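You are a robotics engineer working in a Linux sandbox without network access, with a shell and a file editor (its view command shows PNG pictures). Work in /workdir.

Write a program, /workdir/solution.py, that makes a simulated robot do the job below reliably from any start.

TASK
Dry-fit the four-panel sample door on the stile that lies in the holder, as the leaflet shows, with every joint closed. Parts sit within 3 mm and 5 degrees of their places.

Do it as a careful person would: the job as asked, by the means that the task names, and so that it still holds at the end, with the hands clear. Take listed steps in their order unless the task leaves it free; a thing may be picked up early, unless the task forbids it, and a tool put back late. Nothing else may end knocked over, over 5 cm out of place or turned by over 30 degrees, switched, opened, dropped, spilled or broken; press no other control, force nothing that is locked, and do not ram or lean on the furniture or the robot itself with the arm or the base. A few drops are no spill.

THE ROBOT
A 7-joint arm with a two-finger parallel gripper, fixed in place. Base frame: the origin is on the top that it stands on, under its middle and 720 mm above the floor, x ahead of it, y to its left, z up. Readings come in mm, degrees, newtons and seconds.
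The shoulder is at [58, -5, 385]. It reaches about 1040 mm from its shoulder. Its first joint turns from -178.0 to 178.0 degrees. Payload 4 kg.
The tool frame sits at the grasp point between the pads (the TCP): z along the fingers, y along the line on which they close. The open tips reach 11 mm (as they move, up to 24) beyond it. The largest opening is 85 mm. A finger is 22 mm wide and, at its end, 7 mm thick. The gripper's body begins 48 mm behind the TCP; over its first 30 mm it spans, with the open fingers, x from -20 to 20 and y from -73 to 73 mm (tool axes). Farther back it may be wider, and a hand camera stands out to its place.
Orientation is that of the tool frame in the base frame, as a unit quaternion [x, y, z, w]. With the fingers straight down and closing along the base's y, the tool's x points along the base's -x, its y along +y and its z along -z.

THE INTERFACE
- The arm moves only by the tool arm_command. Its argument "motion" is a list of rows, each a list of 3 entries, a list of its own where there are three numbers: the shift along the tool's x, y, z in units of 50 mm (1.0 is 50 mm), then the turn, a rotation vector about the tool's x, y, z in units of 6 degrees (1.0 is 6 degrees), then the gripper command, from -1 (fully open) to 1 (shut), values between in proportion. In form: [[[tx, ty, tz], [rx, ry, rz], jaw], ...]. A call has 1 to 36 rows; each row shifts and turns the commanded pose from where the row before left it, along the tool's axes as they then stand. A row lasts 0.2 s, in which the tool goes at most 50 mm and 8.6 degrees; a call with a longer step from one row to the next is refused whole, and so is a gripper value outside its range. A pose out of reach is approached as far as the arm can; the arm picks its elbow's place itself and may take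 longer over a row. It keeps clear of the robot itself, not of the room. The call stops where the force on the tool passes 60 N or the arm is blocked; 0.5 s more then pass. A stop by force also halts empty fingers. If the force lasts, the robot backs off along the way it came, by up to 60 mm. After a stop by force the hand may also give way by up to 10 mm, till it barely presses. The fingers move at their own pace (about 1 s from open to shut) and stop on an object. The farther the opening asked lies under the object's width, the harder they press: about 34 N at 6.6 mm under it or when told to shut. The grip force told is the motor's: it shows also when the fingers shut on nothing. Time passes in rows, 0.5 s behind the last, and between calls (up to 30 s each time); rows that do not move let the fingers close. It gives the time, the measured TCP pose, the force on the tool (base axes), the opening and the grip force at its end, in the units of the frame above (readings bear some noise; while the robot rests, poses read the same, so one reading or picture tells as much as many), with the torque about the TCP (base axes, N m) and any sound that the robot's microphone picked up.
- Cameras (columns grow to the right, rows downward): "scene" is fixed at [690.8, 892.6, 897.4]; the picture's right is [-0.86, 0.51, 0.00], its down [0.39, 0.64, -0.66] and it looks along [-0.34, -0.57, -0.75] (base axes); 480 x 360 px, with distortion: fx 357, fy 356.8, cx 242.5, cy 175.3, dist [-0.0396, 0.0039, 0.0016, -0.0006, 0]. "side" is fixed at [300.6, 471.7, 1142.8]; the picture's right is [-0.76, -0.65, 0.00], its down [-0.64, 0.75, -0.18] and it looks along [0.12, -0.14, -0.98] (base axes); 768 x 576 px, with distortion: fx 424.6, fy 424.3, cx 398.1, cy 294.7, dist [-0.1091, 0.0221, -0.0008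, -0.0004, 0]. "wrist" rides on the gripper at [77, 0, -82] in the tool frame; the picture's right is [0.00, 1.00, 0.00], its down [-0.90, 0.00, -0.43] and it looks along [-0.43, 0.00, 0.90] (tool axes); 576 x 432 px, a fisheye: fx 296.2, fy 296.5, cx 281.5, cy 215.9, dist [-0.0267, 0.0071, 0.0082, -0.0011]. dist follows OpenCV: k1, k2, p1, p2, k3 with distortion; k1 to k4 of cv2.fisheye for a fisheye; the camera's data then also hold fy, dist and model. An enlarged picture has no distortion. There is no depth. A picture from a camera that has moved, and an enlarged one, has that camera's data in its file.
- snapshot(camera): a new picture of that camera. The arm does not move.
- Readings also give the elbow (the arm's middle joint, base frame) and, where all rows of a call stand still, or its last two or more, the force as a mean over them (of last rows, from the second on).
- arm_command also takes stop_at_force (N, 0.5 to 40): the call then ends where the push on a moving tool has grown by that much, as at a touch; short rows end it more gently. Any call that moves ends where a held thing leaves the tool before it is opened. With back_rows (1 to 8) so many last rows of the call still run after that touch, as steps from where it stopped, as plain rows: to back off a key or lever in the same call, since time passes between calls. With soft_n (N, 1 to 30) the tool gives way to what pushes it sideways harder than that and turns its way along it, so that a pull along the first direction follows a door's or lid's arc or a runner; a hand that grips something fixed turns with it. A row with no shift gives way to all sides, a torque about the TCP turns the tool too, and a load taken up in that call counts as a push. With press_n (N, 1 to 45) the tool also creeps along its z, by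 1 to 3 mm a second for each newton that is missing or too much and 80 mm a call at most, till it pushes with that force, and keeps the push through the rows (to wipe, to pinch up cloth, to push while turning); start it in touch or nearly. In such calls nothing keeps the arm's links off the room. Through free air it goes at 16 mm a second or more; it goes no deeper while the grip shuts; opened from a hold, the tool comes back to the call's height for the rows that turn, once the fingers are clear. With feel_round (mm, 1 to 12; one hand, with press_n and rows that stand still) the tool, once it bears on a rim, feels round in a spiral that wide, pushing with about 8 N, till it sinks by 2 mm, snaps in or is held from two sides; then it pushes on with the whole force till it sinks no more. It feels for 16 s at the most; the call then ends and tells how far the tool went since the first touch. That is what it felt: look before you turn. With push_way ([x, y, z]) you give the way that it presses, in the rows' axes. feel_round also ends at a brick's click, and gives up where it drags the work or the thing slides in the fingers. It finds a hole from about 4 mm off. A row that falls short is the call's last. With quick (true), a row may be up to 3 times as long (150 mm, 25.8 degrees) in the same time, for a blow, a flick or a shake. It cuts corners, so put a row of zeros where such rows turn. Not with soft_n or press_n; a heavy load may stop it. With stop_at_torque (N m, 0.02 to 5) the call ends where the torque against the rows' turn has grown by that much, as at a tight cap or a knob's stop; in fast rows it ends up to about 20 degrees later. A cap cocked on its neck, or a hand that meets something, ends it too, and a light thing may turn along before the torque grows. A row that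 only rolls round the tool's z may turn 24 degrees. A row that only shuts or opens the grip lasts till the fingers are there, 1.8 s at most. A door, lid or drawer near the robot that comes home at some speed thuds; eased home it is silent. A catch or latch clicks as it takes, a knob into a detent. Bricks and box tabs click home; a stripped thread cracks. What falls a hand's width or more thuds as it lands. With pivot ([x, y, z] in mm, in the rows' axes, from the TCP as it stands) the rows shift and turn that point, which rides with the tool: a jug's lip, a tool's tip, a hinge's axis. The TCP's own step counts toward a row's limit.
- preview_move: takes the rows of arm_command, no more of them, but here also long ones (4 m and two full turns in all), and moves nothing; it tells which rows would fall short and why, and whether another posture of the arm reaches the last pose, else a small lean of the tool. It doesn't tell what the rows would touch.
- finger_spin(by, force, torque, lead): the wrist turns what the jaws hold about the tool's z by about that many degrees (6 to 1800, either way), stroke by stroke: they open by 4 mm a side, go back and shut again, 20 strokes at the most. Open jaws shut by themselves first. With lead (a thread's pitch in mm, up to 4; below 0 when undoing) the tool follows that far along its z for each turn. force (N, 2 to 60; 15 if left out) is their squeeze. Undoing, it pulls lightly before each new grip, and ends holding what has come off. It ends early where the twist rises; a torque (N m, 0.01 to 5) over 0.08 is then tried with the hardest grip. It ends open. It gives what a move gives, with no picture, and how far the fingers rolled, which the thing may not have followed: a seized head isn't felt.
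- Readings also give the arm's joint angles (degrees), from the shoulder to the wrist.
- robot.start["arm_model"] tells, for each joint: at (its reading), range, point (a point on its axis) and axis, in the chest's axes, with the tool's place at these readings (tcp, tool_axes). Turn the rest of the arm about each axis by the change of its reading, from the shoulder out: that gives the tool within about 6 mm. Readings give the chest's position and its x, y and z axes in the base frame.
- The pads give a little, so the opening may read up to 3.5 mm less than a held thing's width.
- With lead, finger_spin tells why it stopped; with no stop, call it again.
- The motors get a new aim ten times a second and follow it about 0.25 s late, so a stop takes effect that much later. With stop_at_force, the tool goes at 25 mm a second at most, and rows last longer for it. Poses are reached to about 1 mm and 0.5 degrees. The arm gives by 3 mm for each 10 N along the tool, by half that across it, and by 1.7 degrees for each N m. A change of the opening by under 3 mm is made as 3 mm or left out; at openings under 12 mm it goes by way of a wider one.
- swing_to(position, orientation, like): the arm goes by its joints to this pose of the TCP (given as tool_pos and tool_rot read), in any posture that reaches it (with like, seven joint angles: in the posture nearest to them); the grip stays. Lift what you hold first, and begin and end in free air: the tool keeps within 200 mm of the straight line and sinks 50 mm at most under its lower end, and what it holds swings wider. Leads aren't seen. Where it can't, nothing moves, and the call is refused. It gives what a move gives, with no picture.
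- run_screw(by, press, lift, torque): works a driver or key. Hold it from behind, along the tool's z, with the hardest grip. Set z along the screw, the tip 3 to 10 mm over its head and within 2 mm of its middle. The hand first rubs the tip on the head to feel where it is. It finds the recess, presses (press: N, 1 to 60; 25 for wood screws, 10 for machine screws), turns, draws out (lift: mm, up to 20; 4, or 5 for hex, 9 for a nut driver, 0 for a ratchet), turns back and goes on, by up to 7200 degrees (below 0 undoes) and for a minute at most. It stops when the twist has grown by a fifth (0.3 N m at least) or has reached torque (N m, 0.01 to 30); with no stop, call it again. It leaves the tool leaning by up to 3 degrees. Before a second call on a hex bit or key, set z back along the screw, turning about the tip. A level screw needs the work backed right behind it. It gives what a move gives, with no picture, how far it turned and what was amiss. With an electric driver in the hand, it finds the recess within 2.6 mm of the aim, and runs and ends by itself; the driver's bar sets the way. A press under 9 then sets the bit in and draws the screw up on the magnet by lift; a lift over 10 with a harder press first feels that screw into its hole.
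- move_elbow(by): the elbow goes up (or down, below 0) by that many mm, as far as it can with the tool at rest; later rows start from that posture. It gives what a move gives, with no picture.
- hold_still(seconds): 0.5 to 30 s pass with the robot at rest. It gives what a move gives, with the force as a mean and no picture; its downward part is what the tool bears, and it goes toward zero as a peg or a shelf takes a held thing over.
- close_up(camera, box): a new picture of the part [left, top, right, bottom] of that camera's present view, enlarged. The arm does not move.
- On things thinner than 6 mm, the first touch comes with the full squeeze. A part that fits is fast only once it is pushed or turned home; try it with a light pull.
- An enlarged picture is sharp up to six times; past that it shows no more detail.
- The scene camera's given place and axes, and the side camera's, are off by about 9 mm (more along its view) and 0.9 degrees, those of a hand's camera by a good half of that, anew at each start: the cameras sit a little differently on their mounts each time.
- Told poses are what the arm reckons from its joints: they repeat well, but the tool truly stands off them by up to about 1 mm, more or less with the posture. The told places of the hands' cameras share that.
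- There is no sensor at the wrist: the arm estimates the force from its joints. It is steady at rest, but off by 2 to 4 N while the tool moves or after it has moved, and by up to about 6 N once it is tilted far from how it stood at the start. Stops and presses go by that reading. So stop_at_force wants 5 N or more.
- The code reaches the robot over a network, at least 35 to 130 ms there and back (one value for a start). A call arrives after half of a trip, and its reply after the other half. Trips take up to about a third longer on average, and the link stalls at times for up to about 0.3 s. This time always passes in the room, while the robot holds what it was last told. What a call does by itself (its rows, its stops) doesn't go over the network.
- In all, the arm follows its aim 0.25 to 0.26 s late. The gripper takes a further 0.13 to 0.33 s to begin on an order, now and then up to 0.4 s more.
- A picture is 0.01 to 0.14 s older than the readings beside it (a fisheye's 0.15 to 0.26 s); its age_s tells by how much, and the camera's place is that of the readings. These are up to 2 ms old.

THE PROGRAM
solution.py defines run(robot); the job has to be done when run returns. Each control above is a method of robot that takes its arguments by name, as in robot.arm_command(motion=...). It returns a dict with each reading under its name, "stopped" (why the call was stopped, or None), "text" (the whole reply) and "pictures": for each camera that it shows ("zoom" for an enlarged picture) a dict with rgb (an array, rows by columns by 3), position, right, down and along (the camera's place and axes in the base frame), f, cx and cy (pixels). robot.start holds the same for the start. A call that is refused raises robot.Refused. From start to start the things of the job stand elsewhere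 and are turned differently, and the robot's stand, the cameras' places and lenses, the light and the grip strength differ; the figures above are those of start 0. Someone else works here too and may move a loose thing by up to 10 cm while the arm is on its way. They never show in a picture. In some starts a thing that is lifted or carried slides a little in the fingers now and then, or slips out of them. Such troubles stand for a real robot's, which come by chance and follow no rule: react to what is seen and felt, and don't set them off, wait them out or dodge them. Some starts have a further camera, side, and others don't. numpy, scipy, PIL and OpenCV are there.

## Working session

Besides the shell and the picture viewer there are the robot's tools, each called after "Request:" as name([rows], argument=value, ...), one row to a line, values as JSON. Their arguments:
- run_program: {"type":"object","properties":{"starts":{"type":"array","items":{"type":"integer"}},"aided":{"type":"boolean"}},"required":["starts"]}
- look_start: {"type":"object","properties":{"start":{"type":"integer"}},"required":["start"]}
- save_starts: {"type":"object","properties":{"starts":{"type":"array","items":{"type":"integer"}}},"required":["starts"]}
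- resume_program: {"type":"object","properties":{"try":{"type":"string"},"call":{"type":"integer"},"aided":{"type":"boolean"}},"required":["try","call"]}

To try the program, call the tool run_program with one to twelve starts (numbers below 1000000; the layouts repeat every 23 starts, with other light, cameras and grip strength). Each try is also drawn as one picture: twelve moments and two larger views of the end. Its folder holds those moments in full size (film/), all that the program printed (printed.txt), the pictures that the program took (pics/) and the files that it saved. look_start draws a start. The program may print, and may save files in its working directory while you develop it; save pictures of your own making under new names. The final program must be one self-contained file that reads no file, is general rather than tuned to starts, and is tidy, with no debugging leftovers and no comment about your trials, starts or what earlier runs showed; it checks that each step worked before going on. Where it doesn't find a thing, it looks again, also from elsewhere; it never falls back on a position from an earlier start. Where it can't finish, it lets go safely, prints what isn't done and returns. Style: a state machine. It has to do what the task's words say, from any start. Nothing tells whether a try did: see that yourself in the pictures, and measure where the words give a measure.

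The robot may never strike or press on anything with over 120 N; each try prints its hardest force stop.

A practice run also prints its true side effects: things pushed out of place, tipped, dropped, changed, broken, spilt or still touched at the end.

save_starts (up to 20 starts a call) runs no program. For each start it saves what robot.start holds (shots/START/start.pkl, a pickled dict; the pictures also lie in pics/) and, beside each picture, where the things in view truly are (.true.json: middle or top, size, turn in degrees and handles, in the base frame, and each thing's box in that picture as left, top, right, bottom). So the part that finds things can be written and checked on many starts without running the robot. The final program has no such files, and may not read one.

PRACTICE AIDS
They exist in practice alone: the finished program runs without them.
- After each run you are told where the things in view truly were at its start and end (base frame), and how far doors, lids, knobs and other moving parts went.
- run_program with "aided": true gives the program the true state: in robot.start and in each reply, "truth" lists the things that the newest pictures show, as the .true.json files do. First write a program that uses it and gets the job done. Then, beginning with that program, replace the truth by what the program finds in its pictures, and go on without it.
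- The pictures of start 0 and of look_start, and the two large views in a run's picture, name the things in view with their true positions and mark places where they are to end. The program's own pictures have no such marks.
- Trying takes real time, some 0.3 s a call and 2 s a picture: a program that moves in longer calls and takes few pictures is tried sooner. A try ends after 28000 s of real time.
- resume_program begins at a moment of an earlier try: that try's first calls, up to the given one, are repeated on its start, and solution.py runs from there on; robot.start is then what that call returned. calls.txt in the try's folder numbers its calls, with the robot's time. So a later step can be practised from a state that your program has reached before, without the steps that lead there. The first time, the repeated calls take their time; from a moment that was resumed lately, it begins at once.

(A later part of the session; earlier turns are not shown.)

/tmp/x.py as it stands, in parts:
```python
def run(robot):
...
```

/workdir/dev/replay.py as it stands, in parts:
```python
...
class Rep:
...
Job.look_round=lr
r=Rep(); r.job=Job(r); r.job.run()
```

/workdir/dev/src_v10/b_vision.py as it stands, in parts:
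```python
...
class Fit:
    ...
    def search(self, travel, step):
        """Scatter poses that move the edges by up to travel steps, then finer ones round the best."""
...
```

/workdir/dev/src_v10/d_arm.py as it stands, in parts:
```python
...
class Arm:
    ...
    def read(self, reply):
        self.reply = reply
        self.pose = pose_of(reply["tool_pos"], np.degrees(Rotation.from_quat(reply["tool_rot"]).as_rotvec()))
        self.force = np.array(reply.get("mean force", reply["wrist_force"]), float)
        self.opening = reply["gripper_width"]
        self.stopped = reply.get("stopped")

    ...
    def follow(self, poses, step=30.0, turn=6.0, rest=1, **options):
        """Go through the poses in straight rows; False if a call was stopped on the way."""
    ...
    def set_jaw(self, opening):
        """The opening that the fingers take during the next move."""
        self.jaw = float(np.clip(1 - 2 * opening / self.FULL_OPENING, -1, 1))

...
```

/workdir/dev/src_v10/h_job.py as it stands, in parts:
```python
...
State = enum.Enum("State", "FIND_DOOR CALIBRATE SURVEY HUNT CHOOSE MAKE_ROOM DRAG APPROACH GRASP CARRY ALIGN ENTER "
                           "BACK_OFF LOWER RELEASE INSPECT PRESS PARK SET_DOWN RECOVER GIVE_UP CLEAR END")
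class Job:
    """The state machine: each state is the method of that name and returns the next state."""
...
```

View /tmp/a.png

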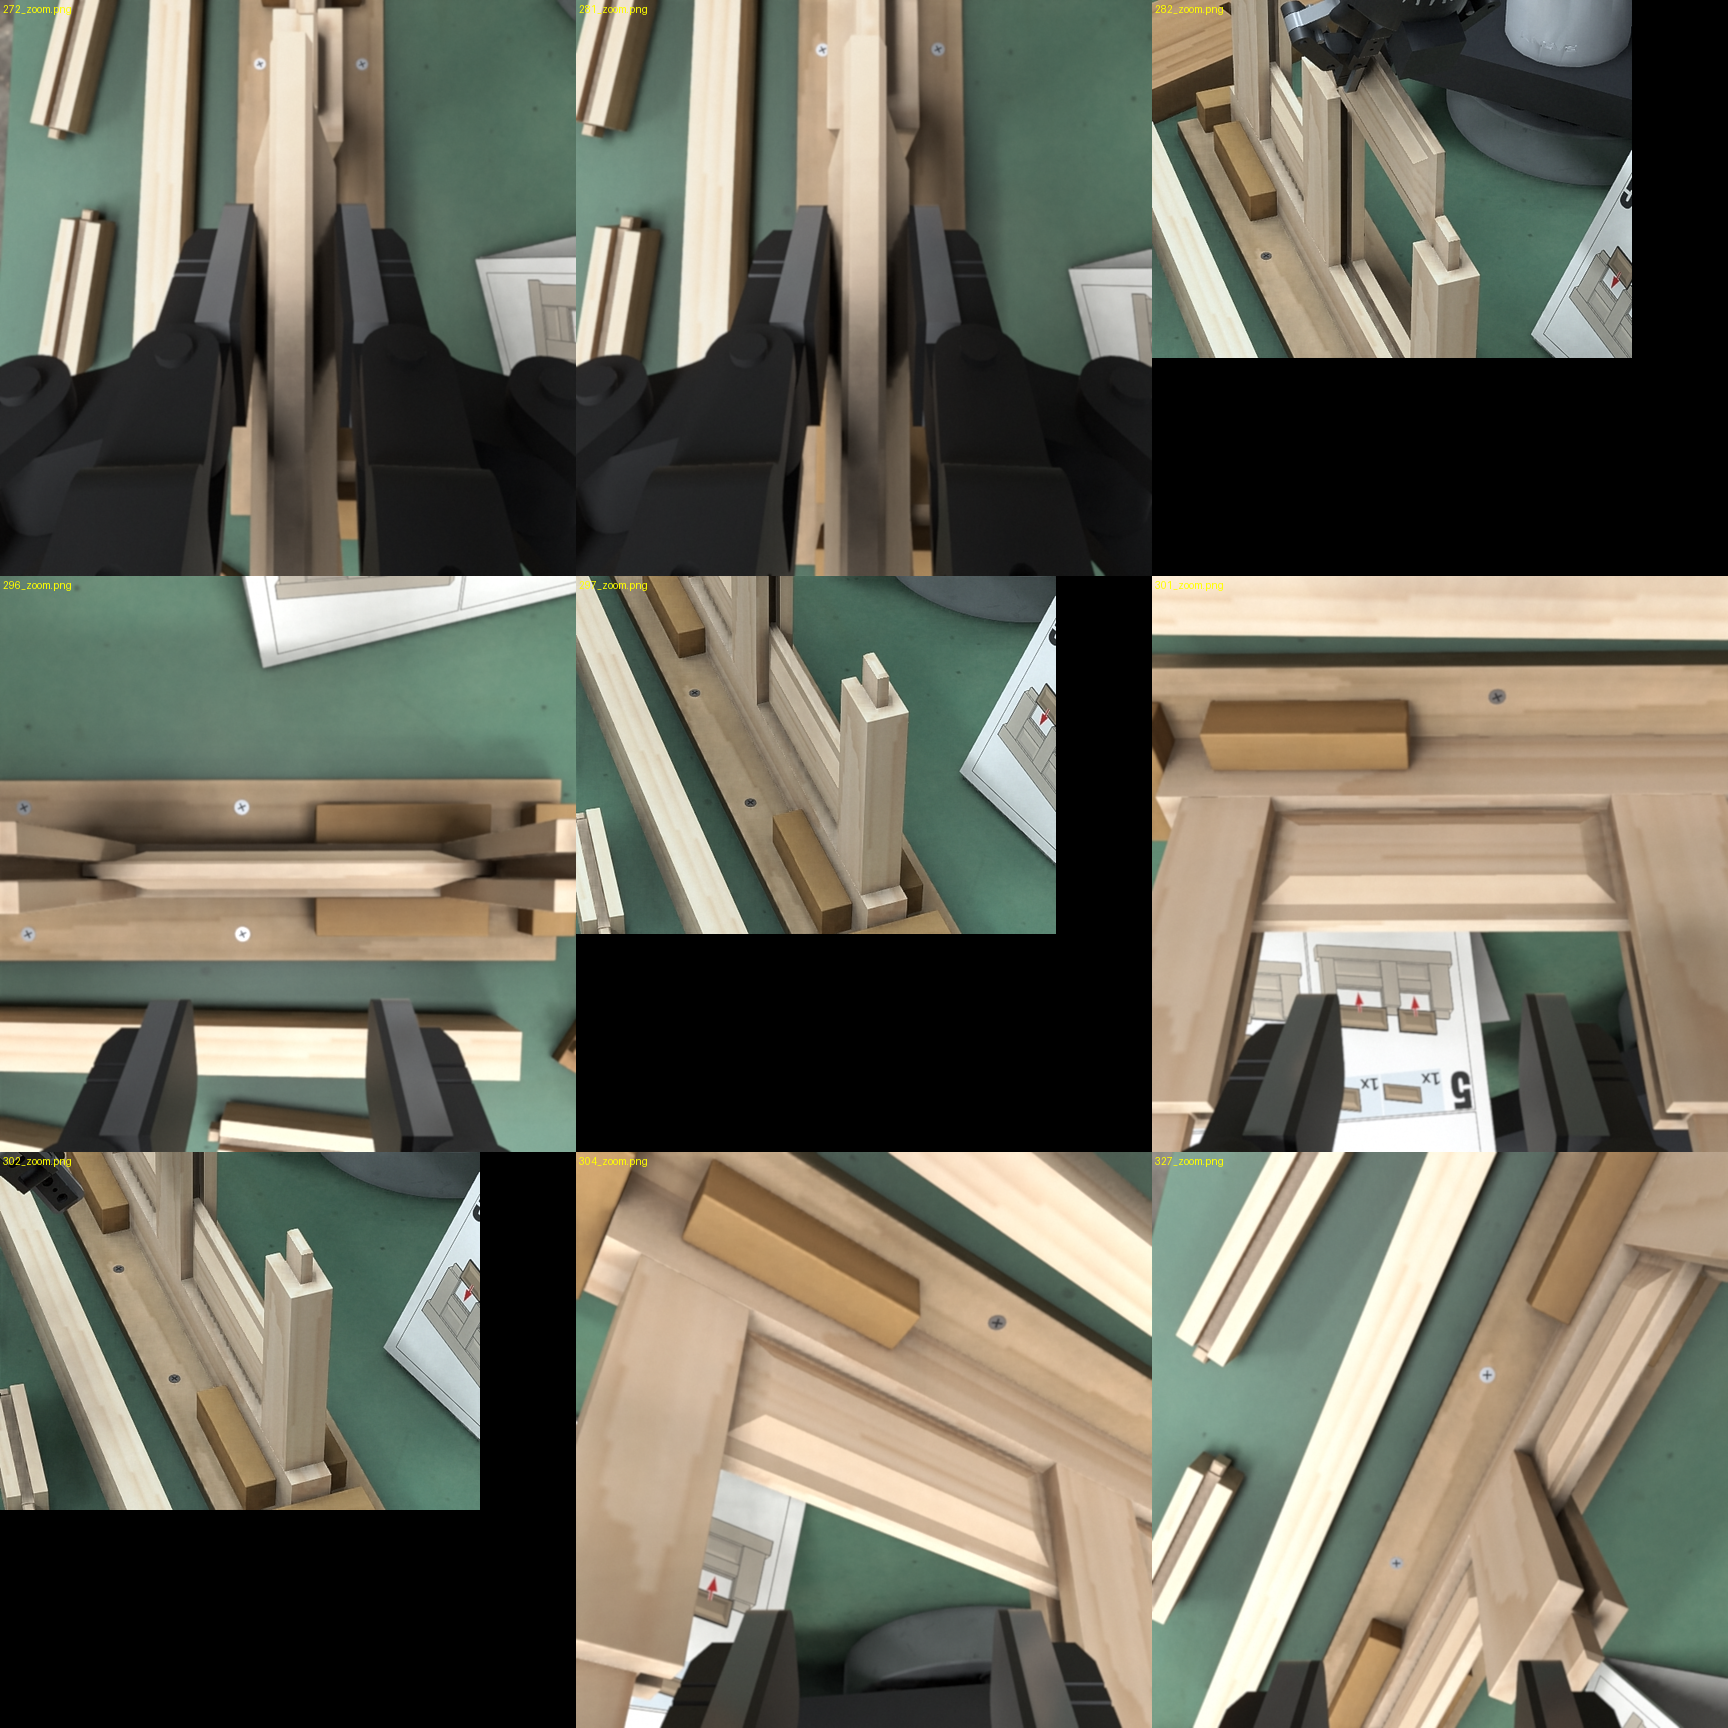

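```bash
cd /workdir && python3 - <<'EOF'
s=open('dev/replay.py').read()
s=s.replace("r=Rep(); r.job=Job(r); r.job.run()","""
if os.environ.get('HOOK'): exec(open(os.environ['HOOK']).read())
r=Rep(); r.job=Job(r); r.job.run()""")
open('dev/replay.py','w').write(s)
open('/tmp/hook.py','w').write('''
_ap=Job.approach
def ap(self):
    if self.part.name.startswith('long panel'):
        r.k=[i for i,f in enumerate(files) if '296_zoom' in f][0]; self.arm.set_jaw(32); self.arm.follow([])
        pickle.dump(0,open('/tmp/x.pkl','wb'))
        return State.INSPECT
    return _ap(self)
Job.approach=ap
''')
EOF
HOOK=/tmp/hook.py timeout 560 python3 dev/replay.py 044_start120; sed -n '/APPROACH long panel/,$p' replays/044_start120/log.txt | cut -c1-250 | head -70; grep -n "^scene\|^mount" replays/044_start120/log.txt
```

```text
== APPROACH long panel (step 3) 61 [-41.  39.   0.  91.  -2.  79.  -3.]
== INSPECT long panel (step 3) 73 [-41.  39.   0.  91.  -2.  79.  -3.]
swing [-15.02  20.1    0.    95.86  -9.92  81.69 153.08] [-15.  20.   0.  96. -10.  82. 153.] None [-0.  0.  0. -0. -0.  0.]
   fit [ 0.4  -0.23 -1.21  0.08  0.    0.06] sup [0.94 0.86 1.   0.8  0.94 0.94] seen [ 10. 168.   8.  75.   7.  76.] score 0.9 #63
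   fit [ 0.78 -0.04  0.19  0.05  0.01  0.14] sup [0.94 0.92 0.94 0.96 0.98 0.93] seen [105. 429.  48. 127.  25. 214.] score 0.92 #64
   fit [ 0.45 -0.09 -0.   -0.21 -0.13  0.03] sup [0.63 0.68 0.81 0.55 0.85 0.7 ] seen [  8. 354.  24. 230.  13. 105.] score 0.72 #65
   fit [-0.77 -0.11 -5.23 -0.21 -0.7   0.01] sup [0.65 0.65 0.52 0.54 0.57 0.65] seen [  6. 356.  28. 233.   7. 106.] score 0.65 #66
   fit [ -0.87  -0.13 -16.91  -0.27  -0.62  -0.01] sup [0.65 0.65 0.52 0.54 0.51 0.64] seen [  6. 360.  31. 236.   7. 106.] score 0.65 #67
   fit [ 0.52 -1.03  1.83  1.02 -0.33 -0.  ] sup [0.19 0.49 0.38 0.42 0.49 0.41] seen [  7. 366.  52. 233.  12. 104.] score 0.49 #68
   fit [ 1.18 -1.96 -5.5  -0.39 -0.38 -0.06] sup [0.22 0.53 0.47 0.41 0.53 0.42] seen [  5. 353.  42. 232.   9. 103.] score 0.55 #69
   fit [ 0.96 -1.65  1.2   1.41 -0.35 -0.05] sup [0.17 0.59 0.63 0.45 0.71 0.37] seen [  4. 295.  39. 172.  10.  82.] score 0.65 #70
   fit [ 2.33 -2.44  0.65  0.1  -0.19 -0.02] sup [0.2  0.49 0.45 0.48 0.5  0.27] seen [  3. 337.  26. 221.   9.  98.] score 0.51 #71
   fit [-0.4  -0.83  0.45  0.23  0.17  0.1 ] sup [0.11 0.52 0.48 0.44 0.38 0.3 ] seen [ 16. 331.  37. 218.   5. 105.] score 0.54 #72
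   fit [ -0.18  -0.86 -11.19   0.08   0.2    0.17] sup [0.11 0.51 0.48 0.43 0.37 0.32] seen [ 16. 329.  38. 216.   5. 108.] score 0.53 #73
   fit [ 0.77 -0.32 -4.49 -0.56 -0.08 -0.01] sup [0.08 0.47 0.13 0.46 0.1  0.27] seen [ 22. 251.  38. 147.   7.  93.] score 0.38 #74
   fit [  0.08  -0.28 -15.27  -0.44  -0.43   0.02] sup [0.04 0.45 0.14 0.45 0.12 0.25] seen [ 23. 249.  37. 146.   7.  93.] score 0.37 #75
   fit [ 0.68  0.6  -4.49  0.2  -0.15  0.03] sup [0.05 0.51 0.12 0.53 0.05 0.29] seen [ 17. 253.  30. 158.   6. 102.] score 0.41 #76
   fit [  0.92   0.62 -15.7    0.26  -0.13   0.01] sup [0.16 0.52 0.14 0.53 0.06 0.32] seen [ 16. 251.  29. 158.   6. 100.] score 0.41 #77
   fit [-0.14  3.3   4.42  0.34  0.28 -0.11] sup [0.04 0.37 0.25 0.24 0.21 0.27] seen [ 25. 151. 105.  86.  25.  67.] score 0.31 #78
   fit [-0.13  3.3  -7.35  0.38  0.4  -0.1 ] sup [0.04 0.37 0.25 0.23 0.21 0.27] seen [ 24. 151. 103.  86.  25.  67.] score 0.31 #79
swing [-21.91  36.37   0.    72.92 -11.39  98.53 -21.89] [-22.  36.   0.  73. -11.  99. -22.] None [ 0.  0.  0. -0.  0.  0.]
   fit [ 0.55 -0.23 -0.62  0.09 -0.05  0.02] sup [0.9  0.74 0.61 0.89 0.87 0.84] seen [219. 199. 118.  91. 109.  59.] score 0.82 #80
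   fit [ 0.84 -0.06  0.13  0.04 -0.    0.14] sup [0.96 0.95 0.98 0.96 0.98 0.97] seen [105. 432.  49. 127.  25. 215.] score 0.95 #81
   fit [ 0.39 -0.18  0.19 -0.43  0.03  0.09] sup [0.65 0.72 0.87 0.58 0.88 0.74] seen [ 14. 368. 144. 231.  48. 109.] score 0.78 #82
   fit [  0.42  -0.17 -11.78  -0.35   0.01   0.06] sup [0.67 0.72 0.87 0.6  0.88 0.74] seen [ 14. 426. 143. 285.  49. 127.] score 0.77 #83
   fit [ -0.28  -0.18 -18.99  -0.42  -1.91   0.03] sup [0.56 0.57 0.18 0.41 0.22 0.62] seen [ 11. 360. 148. 226.  51. 108.] score 0.5 #84
   fit [ 0.31 -0.76  0.22  1.52 -0.03  0.06] sup [0.19 0.45 0.37 0.35 0.26 0.41] seen [ 12. 408. 159. 247.  51. 112.] score 0.45 #85
   fit [ 1.11 -1.49 12.3   1.91 -0.11  0.02] sup [0.21 0.61 0.5  0.48 0.59 0.42] seen [  8. 370. 128. 220.  35. 102.] score 0.66 #86
   fit [ 0.91 -1.49  0.46  1.63 -0.13 -0.01] sup [0.17 0.59 0.5  0.46 0.55 0.42] seen [  9. 366. 129. 218.  35.  99.] score 0.65 #87
   fit [-1.9  -0.34 -3.46 -0.4  -0.1   0.04] sup [0.16 0.53 0.57 0.48 0.75 0.51] seen [  8. 389. 116. 261.  36. 111.] score 0.57 #88
   fit [ -1.9   -0.34 -15.44  -0.44  -0.1    0.04] sup [0.16 0.53 0.57 0.47 0.75 0.5 ] seen [  8. 389. 116. 261.  36. 111.] score 0.57 #89
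   fit [ 0.39 -1.11 -9.24 -0.59 -0.5   0.12] sup [0.17 0.55 0.18 0.48 0.25 0.38] seen [  6. 304. 111. 189.  37.  99.] score 0.48 #90
   fit [  0.23  -0.78 -13.57  -1.88  -0.02   0.03] sup [0.13 0.4  0.26 0.43 0.23 0.25] seen [  6. 245.  81. 167.  34.  89.] score 0.41 #91
   fit [  1.22  -0.11 -12.37  -0.09  -0.31   0.06] sup [0.1  0.41 0.18 0.39 0.06 0.3 ] seen [ 11. 312.  55. 202.  25. 117.] score 0.29 #92
   fit [ 0.06  0.94  0.51  0.96 -0.55 -0.02] sup [0.02 0.44 0.3  0.5  0.11 0.27] seen [ 22. 249.  41. 155.  14. 103.] score 0.3 #93
   fit [  0.18   1.03 -10.5    1.14  -0.62  -0.05] sup [0.01 0.41 0.27 0.46 0.15 0.27] seen [ 21. 246.  40. 154.  14. 101.] score 0.29 #94
   fit [ 0.26  1.44 -8.8   1.2   0.12  0.1 ] sup [0.04 0.37 0.43 0.39 0.16 0.17] seen [ 19. 218.  43. 136.  14.  95.] score 0.26 #95
   fit [ 0.64 -1.81 -6.    0.49 -0.42  0.09] sup [0.08 0.39 0.09 0.47 0.03 0.12] seen [ 59. 184.  77. 115.  29.  88.] score 0.24 #96
gap [0.2 0.1] 
== CHOOSE long panel (step 3) 75 [-22.  44.   0.  82. -11.  82. -19.]
== APPROACH short muntin (step 4) 75 [-22.  44.   0.  82. -11.  82. -19.]
plan 9.8 [ 18.   0.  17. 178.  -0.  23.] 1 26.0 open 42.0 aside 0 short 0 seat [ 245. -131.  121.    0.    0. -135.] tilts 14.978108658707546 14.993146807514174
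swing [  -4.38   31.1     0.     76.7     9.98   83.58 -139.9 ] [  -4.   31.    0.   77.   10.   84. -140.] None [-0.  0. -0.  0. -0. -0.]
DIVERGED /workdir/runs/044_start120/pics/304_zoom.png wrist zoom 148.054401537613
16:mount [ 2.31  5.07  6.31  0.7  -0.55 -0.  ] door [308.54 -66.9   31.95   0.    -0.    45.09] 6
23:mount [ 2.27  5.06  6.37  0.7  -0.54 -0.  ] door [308.55 -66.9   31.95   0.    -0.01  45.09] 6
36:scene coarse 0.9093521435990145 1819
37:scene [ 5.64 -3.6   1.96  0.12  0.   -0.29] 0.9539287959920358 6014
```

```bash
cd /workdir && cat src/b_vision.py
```

```text
# ----------------------------------------------------------------------------
# Vision: fitting the edges of known shapes to pictures
# ----------------------------------------------------------------------------

class View:
    """A picture with its lens, its pose and the solids that may block its sight."""

    def __init__(self, picture):
        self.rgb = np.asarray(picture["rgb"], np.float32)
        axes = np.column_stack([picture["right"], picture["down"], picture["along"]])
        self.pose = self.told = pose_of(picture["position"], np.degrees(Rotation.from_matrix(axes).as_rotvec()))
        self.focal = np.array([picture["f"], picture.get("fy", picture["f"])], float)
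        self.centre = np.array([picture["cx"], picture["cy"]], float)
        self.model, self.dist = picture.get("model"), picture.get("dist")
        self.size = np.array(self.rgb.shape[1::-1])
        self.hand = None
        self.blockers = []
        self.blurred = {}
        self.unblocked = None

    def project(self, points):
        """Pixels of points in the base frame; far outside for those out of sight."""
        p = apply(inverse(self.pose), points)
        flat = p[..., :2] / np.maximum(p[..., 2:], 1e-3)
        r = np.maximum(norm(flat), 1e-9)[..., None]
        if self.model == "fisheye":
            angle = np.arctan(r)
            flat = flat / r * angle * np.polyval([*self.dist[::-1], 1], angle ** 2)
        elif self.model == "radial":
            k1, k2, p1, p2, k3 = self.dist
            x, y, rr = flat[..., :1], flat[..., 1:], np.minimum(r * r, 4)
            flat = flat * np.polyval([k3, k2, k1, 1], rr) + np.concatenate(
                [2 * p1 * x * y + p2 * (rr + 2 * x * x), p1 * (rr + 2 * y * y) + 2 * p2 * x * y], -1)
        return np.where(r < 2.2, flat * self.focal + self.centre, -1e4)

    def shows(self, pixels, margin=3):
        return ((pixels > margin) & (pixels < self.size - 1 - margin)).all(-1)

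    def sees(self, points, blockers):
        seen = self.shows(self.project(points))
        for shape, pose, margin in blockers + self.blockers:
            local = inverse(pose)
            seen[seen] = ~shape.hides(apply(local, self.pose[:3, 3]), apply(local, points[seen]),
                                      margin)
        return seen

    def frame(self, points, margin):
        """The box for an enlarged picture that holds those of the points that are in sight."""
        pixels = self.project(points[self.sees(points, [])])
        if not len(pixels):
            return [0, 0, *self.size.tolist()]
        low, high = pixels.min(0) - margin, pixels.max(0) + margin
        half = np.clip((high - low) / 2, self.size[0] / 12, self.size / 2)
        middle = np.clip((low + high) / 2, half, self.size - half)
        return np.r_[middle - half, middle + half].round().tolist()

    def clear(self):
        """The pixels that none of the blockers covers."""
        if self.unblocked is None:
            covered = np.zeros(self.rgb.shape[:2], np.uint8)
            for shape, pose, _ in self.blockers:
                for solid in shape.solids:
                    rim = (solid[:, None] + solid) / 2
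                    pixels = self.project(apply(pose, rim.reshape(-1, 3)))
                    pixels = pixels[pixels[:, 0] > -1e3].astype(np.int32)
                    if len(pixels):
                        cv2.fillConvexPoly(covered, cv2.convexHull(pixels), 1)
            self.unblocked = cv2.dilate(covered, np.ones((13, 13))) == 0
        return self.unblocked

    def sample(self, pixels, blur):
        if blur not in self.blurred:
            self.blurred[blur] = cv2.GaussianBlur(self.rgb, (0, 0), blur)
        grid = pixels.reshape(len(pixels), -1, 2).astype(np.float32)
        colours = cv2.remap(self.blurred[blur], grid, None, cv2.INTER_LINEAR,
                            borderMode=cv2.BORDER_REPLICATE)
        return colours.reshape(*pixels.shape[:-1], 3)


class Probe:
    """What one picture shows across each visible edge point of a shape."""

    def __init__(self, view, shape, pose, others, reach, step=1):
        points = apply(pose, shape.points)
        blockers = [(shape, pose, -0.05)] + [(s, p, 0.3) for s, p in others]
        eye = apply(inverse(pose), view.pose[:3, 3])
        fronts = (np.einsum("nij,nj->ni", shape.faces, eye - shape.points) > 0).sum(1)
        index = np.flatnonzero(fronts > 0)
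        index = index[view.sees(points[index], blockers)]
        pixels = view.project(points[index])
        along = view.project(points[index] + shape.tangents[index] @ pose[:3, :3].T) - pixels
        depth = norm(points[index] - view.pose[:3, 3])
        facing = norm(along) * depth / view.focal[0]
        keep = (facing > 0.12) & ~self.crowded(pixels, along, depth, shape.lines[index])
        self.index, self.pixels = index[keep], pixels[keep]
        crease = np.sqrt(np.clip(1 - shape.faces[self.index].prod(1).sum(1), 0, 1))
        self.weight = np.minimum(facing[keep] * 1.5, 1) * np.where(fronts[self.index] == 1, 1.0, crease / 2)
        along = along[keep] / norm(along[keep])[:, None]
        self.normal = along[:, ::-1] * (1, -1)
        self.step, self.reach = step, reach
        local = shape.points[self.index]
        self.slopes = np.column_stack(
            [((view.project(apply(pose @ from_twist(0.02 * unit), local)) - self.pixels)
              * self.normal).sum(1) for unit in np.eye(6)]) / (0.02 * step)
        self.offsets = np.zeros((len(local), 2 * reach + 1))
        self.peaks = self.offsets.copy()
        if len(local):
            self.find_peaks(view, along)

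    @staticmethod
    def crowded(pixels, along, depth, lines):
        """Points that lie too close beside a nearer, parallel edge to be told from it."""
        hidden = np.zeros(len(pixels), bool)
        if len(pixels) > 1:
            unit = along / np.maximum(norm(along), 1e-6)[:, None]
            radius = max(4.0, 1.5 * np.percentile(norm(along), 90))
            i, j = cKDTree(pixels).query_pairs(radius, output_type="ndarray").T
            across = np.abs(((pixels[j] - pixels[i]) * unit[i, ::-1] * (1, -1)).sum(1))
            close = (lines[i] != lines[j]) & (across < 3) & (np.abs((unit[i] * unit[j]).sum(1)) > 0.95)
            close &= np.abs(depth[i] - depth[j]) > 3
            hidden[np.where(depth[i] > depth[j], i, j)[close]] = True
        return hidden

    def find_peaks(self, view, along):
        across = np.arange(-self.reach - 2, self.reach + 3) * self.step
        grid = (self.pixels[:, None, None] + across[:, None, None] * self.normal[:, None, None]
                + np.array([-2, -1, 0, 1, 2])[:, None] * 1.2 * along[:, None, None])
        colours = view.sample(grid, 0.7 * self.step).mean(2)
        rise = norm(colours[:, 2:] - colours[:, :-2]) / 2
        left, mid, right = rise[:, :-2], rise[:, 1:-1], rise[:, 2:]
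        strength = np.maximum(mid - 1.5, 0)
        strength *= (mid >= left) & (mid > right) & view.shows(grid[:, 2:-2, 2], 1)
        self.peaks = strength / (strength + 7)
        bend = np.minimum(left - 2 * mid + right, -1e-6)
        self.offsets = (np.arange(-self.reach, self.reach + 1)
                        + np.clip(0.5 * (left - right) / bend, -0.5, 0.5))

    def match(self, twist, width):
        """The offset and the worth of the best edge near where the twist puts each point."""
        worth = self.peaks * np.exp(-0.5 * ((self.offsets - (self.slopes @ twist)[:, None]) / width) ** 2)
        best = worth.argmax(1)[:, None]
        return (np.take_along_axis(self.offsets, best, 1)[:, 0],
                np.take_along_axis(worth, best, 1)[:, 0])


class Fit:
    """The pose of a shape that best explains its edges in some pictures.

    spread holds the expected error of the guess, as a twist about the pivot.
    score is the share of the visible edges that were found, and support the
    same for the edges that fix each axis.
    """

    REACH = 30

    def __init__(self, views, shape, guess, spread, others=(), pivot=(0, 0, 0)):
        self.views, self.shape, self.others = views, shape, list(others)
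        self.guess = self.pose = guess
        self.basis = np.diag(np.asarray(spread, float))
        self.basis[:3, 3:] = np.radians(np.cross(pivot, self.basis[3:, 3:])).T
        self.support, self.seen = np.zeros(6), np.zeros(6)
        self.covariance = self.basis @ self.basis.T
        self.count, self.score = 0, 0.0
        slopes = np.vstack([probe.slopes for probe in self.probes(1)]) @ self.basis
        if len(slopes) < 8:
            return
        travel = 2.5 * np.percentile(norm(slopes), 90)
        while travel > 3:
            step = int(np.ceil(travel / self.REACH))
            self.search(travel / step, step)
            travel = 5 * step * (step > 1)
        for widths in ((2.5, 2, 1.5, 1.2), (1.5, 1.2, 1.0), (1.0, 1.0)):
            self.refine(widths)

    def probes(self, reach, step=1):
        return [Probe(v, self.shape, self.pose, self.others, reach, step) for v in self.views]

    def search(self, travel, step):
        """Scatter poses that move the edges by up to travel steps, then finer ones round the best."""
        probes = self.probes(self.REACH + 8, step)
        slopes = np.vstack([probe.slopes for probe in probes]) @ self.basis
        if len(slopes) < 8:
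            return
        table = np.vstack([probe.peaks * probe.weight[:, None] for probe in probes])
        axes = np.linalg.eigh(slopes.T @ slopes)[1]
        unit = 1 / np.maximum(np.percentile(np.abs(slopes @ axes), 98, 0), 1e-6)
        telling = np.minimum(norm(slopes @ axes * unit), 1.5)
        table *= (telling / telling.mean())[:, None]
        thin = slice(None, None, len(slopes) // 500 + 1)
        slopes, table = slopes[thin].astype(np.float32), np.pad(table[thin], ((0, 0), (1, 1)))
        columns = np.arange(table.shape[1])
        off = np.linalg.solve(self.basis, between(self.guess, self.pose))
        random = np.random.default_rng(0)
        cloud, size = np.zeros((1, 6)), travel / 2
        for width, keep in ((travel / 6 + 1, 150), (travel / 12 + 1, 60), (1.5, 30), (1.1, 10), (0.9, 1)):
            soft = (table[:, None] * np.exp(-0.5 * ((columns[:, None] - columns) / width) ** 2)).max(2)
            jumps = random.standard_t(3, (2400, 6)) * np.minimum(size * unit, 1.0)
            cloud = np.vstack([cloud, np.resize(cloud, jumps.shape) + jumps @ axes.T])
            column = np.clip(cloud.astype(np.float32) @ slopes.T + len(columns) / 2, 0, len(columns) - 1)
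            score = soft[np.arange(len(soft)), column.astype(np.int16)].sum(1)
            score -= 0.4 * ((cloud + off) ** 2).sum(1)
            cloud, size = cloud[np.argsort(-score)[:keep]], 0.5 * width
        self.pose = self.pose @ from_twist(self.basis @ cloud[0])

    def refine(self, widths):
        probes = self.probes(7)
        slopes = np.vstack([p.slopes for p in probes])
        if not len(slopes):
            return
        share = np.concatenate([p.weight for p in probes])
        prior = inverse(self.basis @ self.basis.T)
        off, twist = between(self.guess, self.pose), np.zeros(6)
        for width in widths:
            offset, worth = map(np.concatenate, zip(*(p.match(twist, width) for p in probes)))
            weighted = slopes.T * worth * share / 1.5
            self.covariance = inverse(weighted @ slopes + prior)
            twist = self.covariance @ (weighted @ offset - prior @ off)
        self.pose = self.pose @ from_twist(twist)
        found = worth > 0.2
        pull = (slopes / np.maximum(np.abs(slopes).max(0), 1e-9)) ** 2 * share[:, None]
        self.seen = pull.sum(0)
        self.support = found @ pull / np.maximum(self.seen, 1e-9)
        self.count, self.score = len(found), float(found @ share / share.sum())


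def calibrate(fits, stile):
    """How the hand camera sits on its mount, where the stile is, and how many of its fits agree with both."""
    arm_error = np.diag([0.35, 0.35, 0.35, 0.05, 0.05, 0.05]) ** 2
    seen = [(fit.views[0].told, inverse(fit.views[0].pose) @ fit.pose,
             np.linalg.cholesky(inverse(fit.covariance + arm_error)).T) for fit in fits]
    spread = np.array([4, 4, 6, 0.6, 0.6, 0.6, 30, 30, 0.4, 0.08, 0.05, 5])

    def errors(x):
        mount, pose = from_twist(x[:6]), stile @ from_twist(x[6:])
        return np.concatenate([w @ between(pose, told @ mount @ relative)
                               for told, relative, w in seen] + [x / spread])

    x = np.zeros(12)
    for loss in ("soft_l1", "cauchy"):
        x = least_squares(errors, x, loss=loss, f_scale=2.0).x
    misses = np.abs(errors(x)[:-len(x)]).reshape(-1, 6).max(1)
    return from_twist(x[:6]), stile @ from_twist(x[6:]), int((misses < 6).sum())
```

```bash
cd /workdir && cat > dev/t70.py <<'EOF'
import glob,re,sys,collections,numpy as np
rows=collections.defaultdict(list)
for f in sorted(glob.glob('/workdir/runs/03[3-9]*/log.txt')+glob.glob('/workdir/runs/0[4-9]*/log.txt')):
    blocks=open(f).read().split('\n== ')
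    for prev,b in zip(blocks,blocks[1:]):
        if not b.startswith('INSPECT'): continue
        name=b.split('(')[0][8:].strip()+b.split('(step ')[1][0]
        fits=[(float(m.group(2)),m.group(1),m.group(3)) for m in re.finditer(r'sup (\[.*?\]) .*score (\S+) #(\d+)',b)]
        gap=re.search(r'\ngap (.*)',b)
        rows[name].append((len(fits),fits,gap and gap.group(1),f.split('/')[3],prev.split()[0]))
for k,v in rows.items():
    print(k,len(v),'nfits',collections.Counter(r[0] for r in v).most_common())
    for r in v:
        if r[0]>3 or not r[2]: print('    ',r[3],r[4],r[2],'#'+r[1][0][2] if r[1] else '',[f[0] for f in r[1]][:40])
EOF
python3 dev/t70.py | cut -c1-260
```

```text
narrow rail2 42 nfits [(3, 40), (5, 2)]
     034_start25 RELEASE [-0.2  0. ]  #22 [1.0, 1.0, 0.84, 0.84, 0.85]
     036_start9 RELEASE [-0.8 -1.1]  #22 [1.0, 1.0, 0.8, 0.8, 0.79]
lock rail2 43 nfits [(3, 41), (5, 2)]
     034_start25 RELEASE [0.6 0.7]  #35 [1.0, 0.97, 0.84, 0.84, 0.62]
     037_start7 RELEASE [0.3 0.6]  #39 [0.96, 0.99, 0.83, 0.8, 0.61]
wide rail2 44 nfits [(3, 42), (5, 2)]
     035_start31 RELEASE [-1.3 -1.4]  #44 [0.98, 1.0, 0.85, 0.85, 0.7]
     038_start11 RELEASE [-0.7 -0.6]  #50 [0.89, 1.0, 0.84, 0.83, 0.64]
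short panel3 42 nfits [(3, 27), (6, 12), (20, 2), (17, 1)]
     033_start26 RELEASE [0.9 1.5]  #103 [0.93, 0.83, 0.83, 0.83, 0.83, 0.43, 0.45, 0.41, 0.46, 0.39, 0.38, 0.27, 0.26, 0.31, 0.24, 0.18, 0.22]
     033_start27 RELEASE [-0. -0.]  #68 [0.99, 0.93, 0.87, 0.77, 0.94, 0.85]
     034_start24 RELEASE [0.4 0.2]  #76 [0.97, 0.93, 0.9, 0.78, 0.97, 0.89]
     034_start25 RELEASE [1.7 1.7]  #61 [0.98, 0.93, 0.87, 0.87, 0.93, 0.88]
     034_start27 RELEASE [0.1 0.1]  #57 [0.99, 0.91, 0.88, 0.78, 0.9, 0.85]
     034_start31 RELEASE [0.6 0.4]  #62 [0.97, 0.91, 0.89, 0.77, 0.92, 0.88]
     035_start24 RELEASE [0.3 0.1]  #90 [0.96, 0.92, 0.93, 0.84, 0.93, 0.91]
     035_start31 RELEASE [0.2 0.1]  #59 [0.95, 0.92, 0.86, 0.77, 0.92, 0.87]
     035_start48 RELEASE [0.3 0.2]  #57 [0.99, 0.95, 0.93, 0.8, 0.94, 0.9]
     036_start1 RELEASE [0.7 0.5]  #57 [0.98, 0.95, 0.9, 0.98, 0.94, 0.89]
     036_start3 RELEASE [-0.  -0.2]  #57 [0.96, 0.92, 0.94, 0.86, 0.95, 0.91]
     038_start1 RELEASE [0.4 0.2]  #64 [0.97, 0.93, 0.87, 0.86, 0.94, 0.87]
     043_start68 RELEASE [0.  0.1]  #57 [0.96, 0.9, 0.86, 0.79, 0.91, 0.84, 0.84, 0.84, 0.4, 0.51, 0.51, 0.47, 0.47, 0.4, 0.34, 0.22, 0.22, 0.25, 0.17, 0.23]
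     046_start116 RELEASE [0.1 0.2]  #57 [0.95, 0.9, 0.86, 0.77, 0.91, 0.84, 0.84, 0.84, 0.47, 0.48, 0.48, 0.46, 0.46, 0.36, 0.21, 0.29, 0.24, 0.25, 0.15, 0.2]
     046_start120 RELEASE [0.2 0.1]  #57 [0.98, 0.96, 0.89, 0.76, 0.96, 0.88]
long panel3 43 nfits [(3, 23), (17, 15), (6, 2), (34, 2), (4, 1)]
     033_start23 RELEASE [0.6 0.6]  #112 [0.95, 0.9, 0.8, 0.79, 0.8, 0.65, 0.62, 0.48, 0.48, 0.48, 0.48, 0.46, 0.42, 0.55, 0.56, 0.41, 0.35]
     033_start26 RELEASE [0.3 0.7]  #76 [0.93, 0.9, 0.82, 0.81, 0.82, 0.55, 0.54, 0.43, 0.45, 0.43, 0.44, 0.36, 0.31, 0.29, 0.31, 0.36, 0.46]
     033_start34 RELEASE [-0.2  0.4]  #77 [0.92, 0.95, 0.76, 0.76, 0.75, 0.49, 0.49, 0.54, 0.44, 0.51, 0.51, 0.33, 0.36, 0.32, 0.31, 0.37, 0.33]
     034_start23 RELEASE [0.5 0.8]  #149 [0.93, 0.89, 0.81, 0.81, 0.81, 0.65, 0.54, 0.45, 0.48, 0.49, 0.46, 0.47, 0.43, 0.53, 0.52, 0.43, 0.39]
     034_start29 RELEASE [0.3 0.4]  #76 [0.97, 0.9, 0.82, 0.83, 0.83, 0.61, 0.45, 0.45, 0.41, 0.38, 0.43, 0.35, 0.33, 0.33, 0.34, 0.32, 0.32]
     034_start31 RELEASE [-0.1  0.4]  #100 [0.94, 0.87, 0.78, 0.78, 0.78, 0.55, 0.52, 0.58, 0.53, 0.56, 0.56, 0.51, 0.35, 0.33, 0.33, 0.27, 0.27]
     035_start23 RELEASE [0.2 0.7]  #70 [0.92, 0.95, 0.84, 0.84, 0.84, 0.72, 0.58, 0.59, 0.42, 0.5, 0.44, 0.45, 0.45, 0.5, 0.49, 0.42, 0.43]
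     035_start24 RELEASE [0.3 1.1]  #63 [0.96, 0.94, 0.84, 0.84, 0.72, 0.63, 0.64, 0.55, 0.49, 0.5, 0.51, 0.39, 0.38, 0.35, 0.37, 0.37, 0.32]
     035_start26 RELEASE [0.5 1.1]  #70 [0.92, 0.82, 0.75, 0.75, 0.75, 0.51, 0.51, 0.53, 0.49, 0.41, 0.4, 0.39, 0.37, 0.34, 0.33, 0.41, 0.42]
     035_start31 RELEASE [-0.3  0.4]  #81 [0.94, 0.86, 0.8, 0.8, 0.8, 0.56, 0.59, 0.59, 0.54, 0.58, 0.58, 0.44, 0.36, 0.34, 0.35, 0.36, 0.28]
     035_start52 RELEASE [-0.4  0.4]  #88 [0.97, 0.93, 0.79, 0.79, 0.8, 0.45, 0.45, 0.46, 0.48, 0.48, 0.42, 0.29, 0.33, 0.31, 0.35, 0.28, 0.28]
     036_start1 RELEASE [0.3 0.2]  #73 [0.94, 0.89, 0.9, 0.9, 0.91, 0.89]
     036_start3 RELEASE [0.6 0.7]  #85 [0.95, 0.92, 0.74, 0.74, 0.68, 0.56, 0.6, 0.6, 0.52, 0.55, 0.55, 0.38, 0.38, 0.37, 0.28, 0.32, 0.32, 0.97, 0.92, 0.77, 0.77, 0.59, 0.37, 0.6, 0.58, 0.55, 0.55, 0.47, 0.47, 0.29, 0.28, 0.28, 0.31, 0.26]
     037_start0 RELEASE [0.9 1.1]  #82 [0.97, 0.75, 0.85, 0.85]
     038_start1 RELEASE [0.6 0.5]  #98 [0.95, 0.89, 0.94, 0.83, 0.92, 0.91]
     041_start22 RELEASE [0.6 0.5]  #90 [0.97, 0.88, 0.82, 0.82, 0.73, 0.73, 0.62, 0.61, 0.55, 0.55, 0.55, 0.44, 0.44, 0.44, 0.42, 0.45, 0.46]
     043_start22 RELEASE [0.6 0.5]  #70 [0.94, 0.88, 0.77, 0.78, 0.78, 0.71, 0.53, 0.53, 0.54, 0.54, 0.52, 0.39, 0.43, 0.34, 0.4, 0.44, 0.44]
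     046_start116 RELEASE [0.2 1.1]  #87 [0.95, 0.81, 0.84, 0.74, 0.74, 0.61, 0.62, 0.44, 0.44, 0.48, 0.48, 0.5, 0.3, 0.3, 0.27, 0.22, 0.29]
     046_start120 RELEASE [2.1 1.7]  #73 [0.9, 0.91, 0.77, 0.68, 0.68, 0.55, 0.69, 0.68, 0.53, 0.57, 0.57, 0.5, 0.38, 0.42, 0.42, 0.28, 0.32, 0.8, 0.94, 0.77, 0.77, 0.58, 0.49, 0.59, 0.56, 0.48, 0.52, 0.46, 0.42, 0.26, 0.33, 0.32, 0.29, 0.21]
     046_start120 PRESS [-0.3 -0.2] 0.2 #107 [0.92, 0.92, 0.78, 0.68, 0.67, 0.55, 0.55, 0.68, 0.53, 0.57, 0.51, 0.52, 0.42, 0.43, 0.43, 0.29, 0.36]
short muntin4 42 nfits [(3, 42)]
long muntin4 42 nfits [(3, 42)]
short panel5 41 nfits [(3, 38), (6, 3)]
     034_start31 RELEASE [0.5 0.4]  #157 [0.92, 0.88, 0.9, 0.95, 0.89, 0.86]
     035_start31 RELEASE [0.5 0.5]  #138 [0.92, 0.86, 0.91, 0.97, 0.88, 0.87]
     035_start48 RELEASE [0.4 0.4]  #128 [0.98, 0.91, 0.91, 0.84, 0.92, 0.87]
long panel5 42 nfits [(3, 29), (10, 10), (20, 3)]
     033_start26 RELEASE [0.4 0.4]  #172 [0.87, 0.93, 0.73, 0.73, 0.65, 0.65, 0.52, 0.48, 0.53, 0.51, 0.96, 0.91, 0.76, 0.82, 0.53, 0.45, 0.45, 0.53, 0.53, 0.53]
     033_start34 RELEASE [0.3 0.9]  #187 [0.91, 0.93, 0.84, 0.84, 0.84, 0.67, 0.43, 0.55, 0.56, 0.4]
     034_start23 RELEASE [0.5 0.6]  #236 [0.93, 0.81, 0.78, 0.78, 0.78, 0.56, 0.51, 0.45, 0.45, 0.46]
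     034_start31 RELEASE [0.5 0.8]  #173 [0.9, 0.82, 0.78, 0.78, 0.68, 0.46, 0.52, 0.53, 0.51, 0.45]
     035_start26 RELEASE [0.3 0.7]  #140 [0.88, 0.78, 0.83, 0.83, 0.69, 0.55, 0.55, 0.45, 0.46, 0.55]
     035_start31 RELEASE [0.6 1. ]  #154 [0.91, 0.79, 0.82, 0.82, 0.72, 0.56, 0.55, 0.62, 0.47, 0.5]
     035_start52 RELEASE [0.1 0.5]  #164 [0.94, 0.9, 0.84, 0.84, 0.84, 0.65, 0.42, 0.43, 0.47, 0.46]
     036_start0 RELEASE [1.  0.8]  #172 [0.92, 0.79, 0.82, 0.82, 0.71, 0.71, 0.52, 0.48, 0.46, 0.48]
     036_start3 RELEASE [0.6 0.5]  #178 [0.89, 0.77, 0.77, 0.78, 0.67, 0.67, 0.56, 0.61, 0.55, 0.43]
     037_start7 RELEASE [0.6 0.4]  #146 [0.92, 0.83, 0.82, 0.82, 0.7, 0.57, 0.57, 0.57, 0.5, 0.5]
     041_start22 RELEASE [0.6 0.3]  #161 [0.94, 0.84, 0.72, 0.72, 0.72, 0.48, 0.53, 0.48, 0.58, 0.58, 0.95, 0.74, 0.77, 0.77, 0.52, 0.46, 0.47, 0.45, 0.42, 0.52]
     043_start22 RELEASE [0.6 0.3]  #140 [0.92, 0.85, 0.69, 0.69, 0.7, 0.49, 0.49, 0.42, 0.55, 0.56, 0.96, 0.77, 0.76, 0.77, 0.5, 0.49, 0.44, 0.39, 0.42, 0.51]
     046_start120 RELEASE [0.6 0.7]  #183 [0.95, 0.88, 0.8, 0.8, 0.7, 0.69, 0.54, 0.59, 0.51, 0.51]
top stile6 55 nfits [(6, 49), (8, 3), (15, 1), (7, 1), (9, 1)]
     033_start27 RELEASE [2.4 1.8]  #161 [0.0, 0.87, 0.95, 0.87, 0.87, 0.95]
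     033_start27 PRESS [1.7 1.3] -0.1 #167 [0.0, 0.87, 0.94, 0.88, 0.87, 0.94]
     033_start34 RELEASE [1.3 2.3]  #209 [0.0, 0.95, 1.0, 0.82, 0.96, 0.94]
     033_start34 PRESS [1.4 2.7] 0.1 #215 [0.0, 0.93, 1.0, 0.83, 0.95, 0.92]
     034_start23 RELEASE [1.1 1.5]  #279 [0.0, 0.99, 0.99, 0.84, 0.99, 0.96]
     034_start23 PRESS [1.2 1.5] -0.3 #285 [0.0, 1.0, 1.0, 0.85, 0.99, 0.96]
     034_start25 RELEASE [1.8 1.2]  #328 [0.0, 0.79, 0.99, 0.94, 0.85, 0.96]
     034_start25 PRESS [2.3 1.5] -0.0 #334 [0.0, 0.79, 0.99, 0.92, 0.87, 0.95]
     034_start27 RELEASE [1.7 1.6]  #162 [0.0, 0.88, 0.92, 0.85, 0.88, 0.9]
     034_start27 PRESS [1.9 1.3] -0.0 #168 [0.0, 0.88, 0.94, 0.86, 0.91, 0.95]
     034_start31 RECOVER None #186 [0.0, 0.86, 0.43, 0.48, 0.33, 0.86, 0.88, 0.35, 0.39, 0.39, 0.8, 0.85, 0.43, 0.41, 0.39]
     035_start23 RELEASE [-0.5  1.1]  #155 [0.0, 1.0, 0.99, 0.89, 1.0, 0.97]
     035_start23 PRESS [-0.8  0.9] -0.3 #161 [0.0, 1.0, 1.0, 0.88, 0.99, 0.97]
     035_start24 RELEASE [2.6 2.3]  #192 [0.0, 0.91, 0.94, 0.86, 0.9, 0.92]
     035_start24 PRESS [2.3 1.9] -0.0 #198 [0.0, 0.92, 0.95, 0.87, 0.91, 0.92]
     035_start26 RELEASE [1.  1.5]  #162 [0.0, 0.8, 0.99, 0.94, 0.85, 0.92]
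     035_start26 PRESS [2.1 2.4] -0.1 #168 [0.0, 0.76, 0.99, 0.93, 0.82, 0.93]
     035_start31 RELEASE [1.6 3. ]  #176 [0.0, 0.86, 0.92, 0.88, 0.89, 0.88]
     035_start31 PRESS [2.  3.9] -0.2 #182 [0.0, 0.84, 0.96, 0.87, 0.87, 0.89]
     035_start48 RELEASE [2.9 3. ]  #162 [0.0, 0.89, 0.83, 0.95, 0.87, 0.92, 0.93]
     035_start48 PRESS [2.9 3.1] -0.1 #169 [0.0, 0.9, 0.94, 0.84, 0.91, 0.91]
     035_start50 RELEASE [1.3 0. ]  #158 [0.0, 0.96, 0.99, 0.9, 0.95, 0.98]
     035_start50 PRESS [ 1.1 -0. ] -0.1 #164 [0.0, 0.95, 0.99, 0.91, 0.96, 0.98]
     035_start52 RELEASE [4.4 5.8]  #186 [0.0, 0.91, 0.94, 0.76, 0.87, 0.91]
     035_start52 PRESS [4.1 5.4] -0.0 #192 [0.0, 0.94, 0.96, 0.76, 0.87, 0.91]
     036_start0 RELEASE [2.3 0.9]  #217 [0.0, 0.81, 0.93, 0.92, 0.85, 0.9]
     036_start0 PRESS [3.7 3.5] 0.1 #223 [0.0, 0.84, 0.98, 0.87, 0.87, 0.93]
     036_start1 RELEASE [2.8 2.2]  #163 [0.0, 0.87, 0.8, 0.79, 0.73, 0.92, 0.9, 0.86]
     036_start1 PRESS [2.4 1.7] 0.2 #171 [0.0, 0.87, 0.81, 0.78, 0.74, 0.9, 0.9, 0.86]
     036_start2 RELEASE [2.2 0.2]  #221 [0.0, 0.84, 0.98, 0.89, 0.86, 0.94]
     036_start2 PRESS [2.  0.1] 0.2 #227 [0.0, 0.83, 0.97, 0.89, 0.88, 0.95]
     036_start3 RELEASE [0.7 0.3]  #212 [0.0, 0.81, 0.87, 0.88, 0.86, 0.88]
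     036_start3 PRESS [0.8 0.5] 0.4 #218 [0.0, 0.83, 0.86, 0.88, 0.85, 0.87]
     036_start4 RELEASE [1.3 2.2]  #179 [0.0, 0.97, 1.0, 0.97, 0.98, 0.97]
     036_start4 PRESS [0.3 0.6] 0.2 #185 [0.0, 0.96, 1.0, 0.95, 0.97, 0.99]
     036_start5 RECOVER [0.5 0.6]  #183 [0.0, 0.99, 1.0, 0.93, 0.99, 0.94]
     036_start5 PRESS [0.7 0.7] 0.1 #189 [0.0, 0.99, 0.99, 0.89, 0.99, 0.95]
     036_start6 RELEASE [3.3 4.1]  #161 [0.0, 0.94, 0.95, 0.85, 0.92, 0.91]
     036_start6 PRESS [3. 4.] 0.2 #167 [0.0, 0.91, 0.95, 0.82, 0.9, 0.93]
     036_start9 RELEASE [0.4 1.5]  #155 [0.0, 0.89, 0.93, 0.96, 0.89, 0.89]
     036_start9 PRESS [0.  0.9] 0.3 #161 [0.0, 0.91, 0.92, 0.94, 0.89, 0.88]
     041_start22 RELEASE [1.3 0.7]  #193 [0.0, 0.9, 0.99, 0.92, 0.87, 0.93]
     041_start22 PRESS [1.  0.6] 0.0 #199 [0.0, 0.9, 0.99, 0.89, 0.86, 0.93]
     041_start45 RELEASE [ 1.2 -1.2]  #163 [0.0, 0.74, 0.9, 0.89, 0.75, 0.92]
     041_start45 PRESS [ 1.3 -0.8] 0.3 #169 [0.0, 0.73, 0.9, 0.87, 0.75, 0.9]
     043_start22 RELEASE [1.4 0.1]  #172 [0.0, 0.88, 0.99, 0.89, 0.85, 0.94]
     043_start22 PRESS [1.5 0.2] 0.2 #178 [0.0, 0.88, 0.99, 0.9, 0.86, 0.93]
     043_start68 RELEASE [2.4 3.9]  #158 [0.0, 0.97, 0.92, 0.87, 0.97, 0.93]
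     043_start68 PRESS [2.6 3.4] 0.3 #164 [0.0, 0.84, 0.91, 0.92, 0.98, 0.91]
     043_start91 RELEASE [-0.3  0.7]  #153 [0.0, 0.98, 0.99, 0.89, 0.98, 0.99]
     043_start91 PRESS [-0.5  0.5] 0.2 #159 [0.0, 0.99, 0.98, 0.9, 0.99, 0.99]
     046_start116 RELEASE [2.  3.6]  #172 [0.0, 0.96, 0.93, 0.85, 0.97, 0.88]
     046_start116 PRESS [2.4 4.3] 0.5 #178 [0.0, 0.96, 0.92, 0.85, 0.97, 0.88]
     046_start120 RELEASE [2.6 2.5]  #205 [0.0, 0.9, 0.88, 0.86, 0.9, 0.82, 0.82, 0.82]
     046_start120 PRESS [2.7 2.7] 0.1 #213 [0.0, 0.9, 0.83, 0.85, 0.83, 0.9, 0.82, 0.82, 0.82]
```

```bash
cd /workdir && cat dev/t31.py; grep -n "def panel" -A32 src/a_geom.py | head -80; python3 dev/t31.py 4 046_start120:75 043_start22:142 036_start3:87
```

```text
exec(open('/workdir/dev/off.py').read())
ims=[]
for a in sys.argv[2:]:
    run,n=a.split(':'); ims+=drawfit(loadfit(run,int(n)))
mont(ims,int(sys.argv[1]))
292:def panel_shape(bay):
293-    def layer(inset, thickness):
294-        half = PANEL_HEIGHT / 2 - inset
295-        return slab(BAY_WIDTH[bay] + 14 - 2 * inset, thickness, -half, half)
296-
297-    return Shape([np.vstack([layer(0, TONGUE - 2 * CHAMFER), layer(1.5, TONGUE)]),
298-                  np.vstack([layer(9.6, TONGUE), layer(21, 16)])])
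299-
300-
301-def finger_reach(opening):
302-    """How far the finger tips reach beyond the TCP."""
303-    return float(np.interp(opening, (0, 26, 50, 70, 85), (24, 23.5, 20.5, 16, 11)))
304-
305-
306-@functools.cache
307-def hand_shape(opening, with_camera=True):
308-    """The gripper with its camera in the tool frame, about as it takes up room."""
309-    half, tip = opening / 2, finger_reach(opening)
310-    knuckle = float(np.interp(opening, (0, 40, 85), (63, 67, 73)))
311-    solids = [slab(40, 76, -100, -48)]
312-    if with_camera:
313-        solids += [slab(76, 90, -330, -95), box(-50, -25, -18, 18, -120, -80),
314-                   box(66, 101, -18, 18, -110, -80), box(30, 88, -46, 46, -170, -135)]
315-    for side in (-1, 1):
316-        solids.append(np.vstack([slab(23, 7.5, tip - 40, tip, y=side * (half + 3.75)),
317-                                 slab(23, 11, tip - 40, tip - 30, y=side * (half + 5.5))]))
318-        solids.append(np.vstack([slab(38, 20, tip - 44, tip - 36, y=side * (half + 10)),
319-                                 slab(38, 60, -85, -62, y=side * (knuckle - 30))]))
320-    return Shape(solids, spacing=6.0)
321-
322-
323-STILE = stile_shape()
324-TOP_STILE = top_stile_shape()
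```

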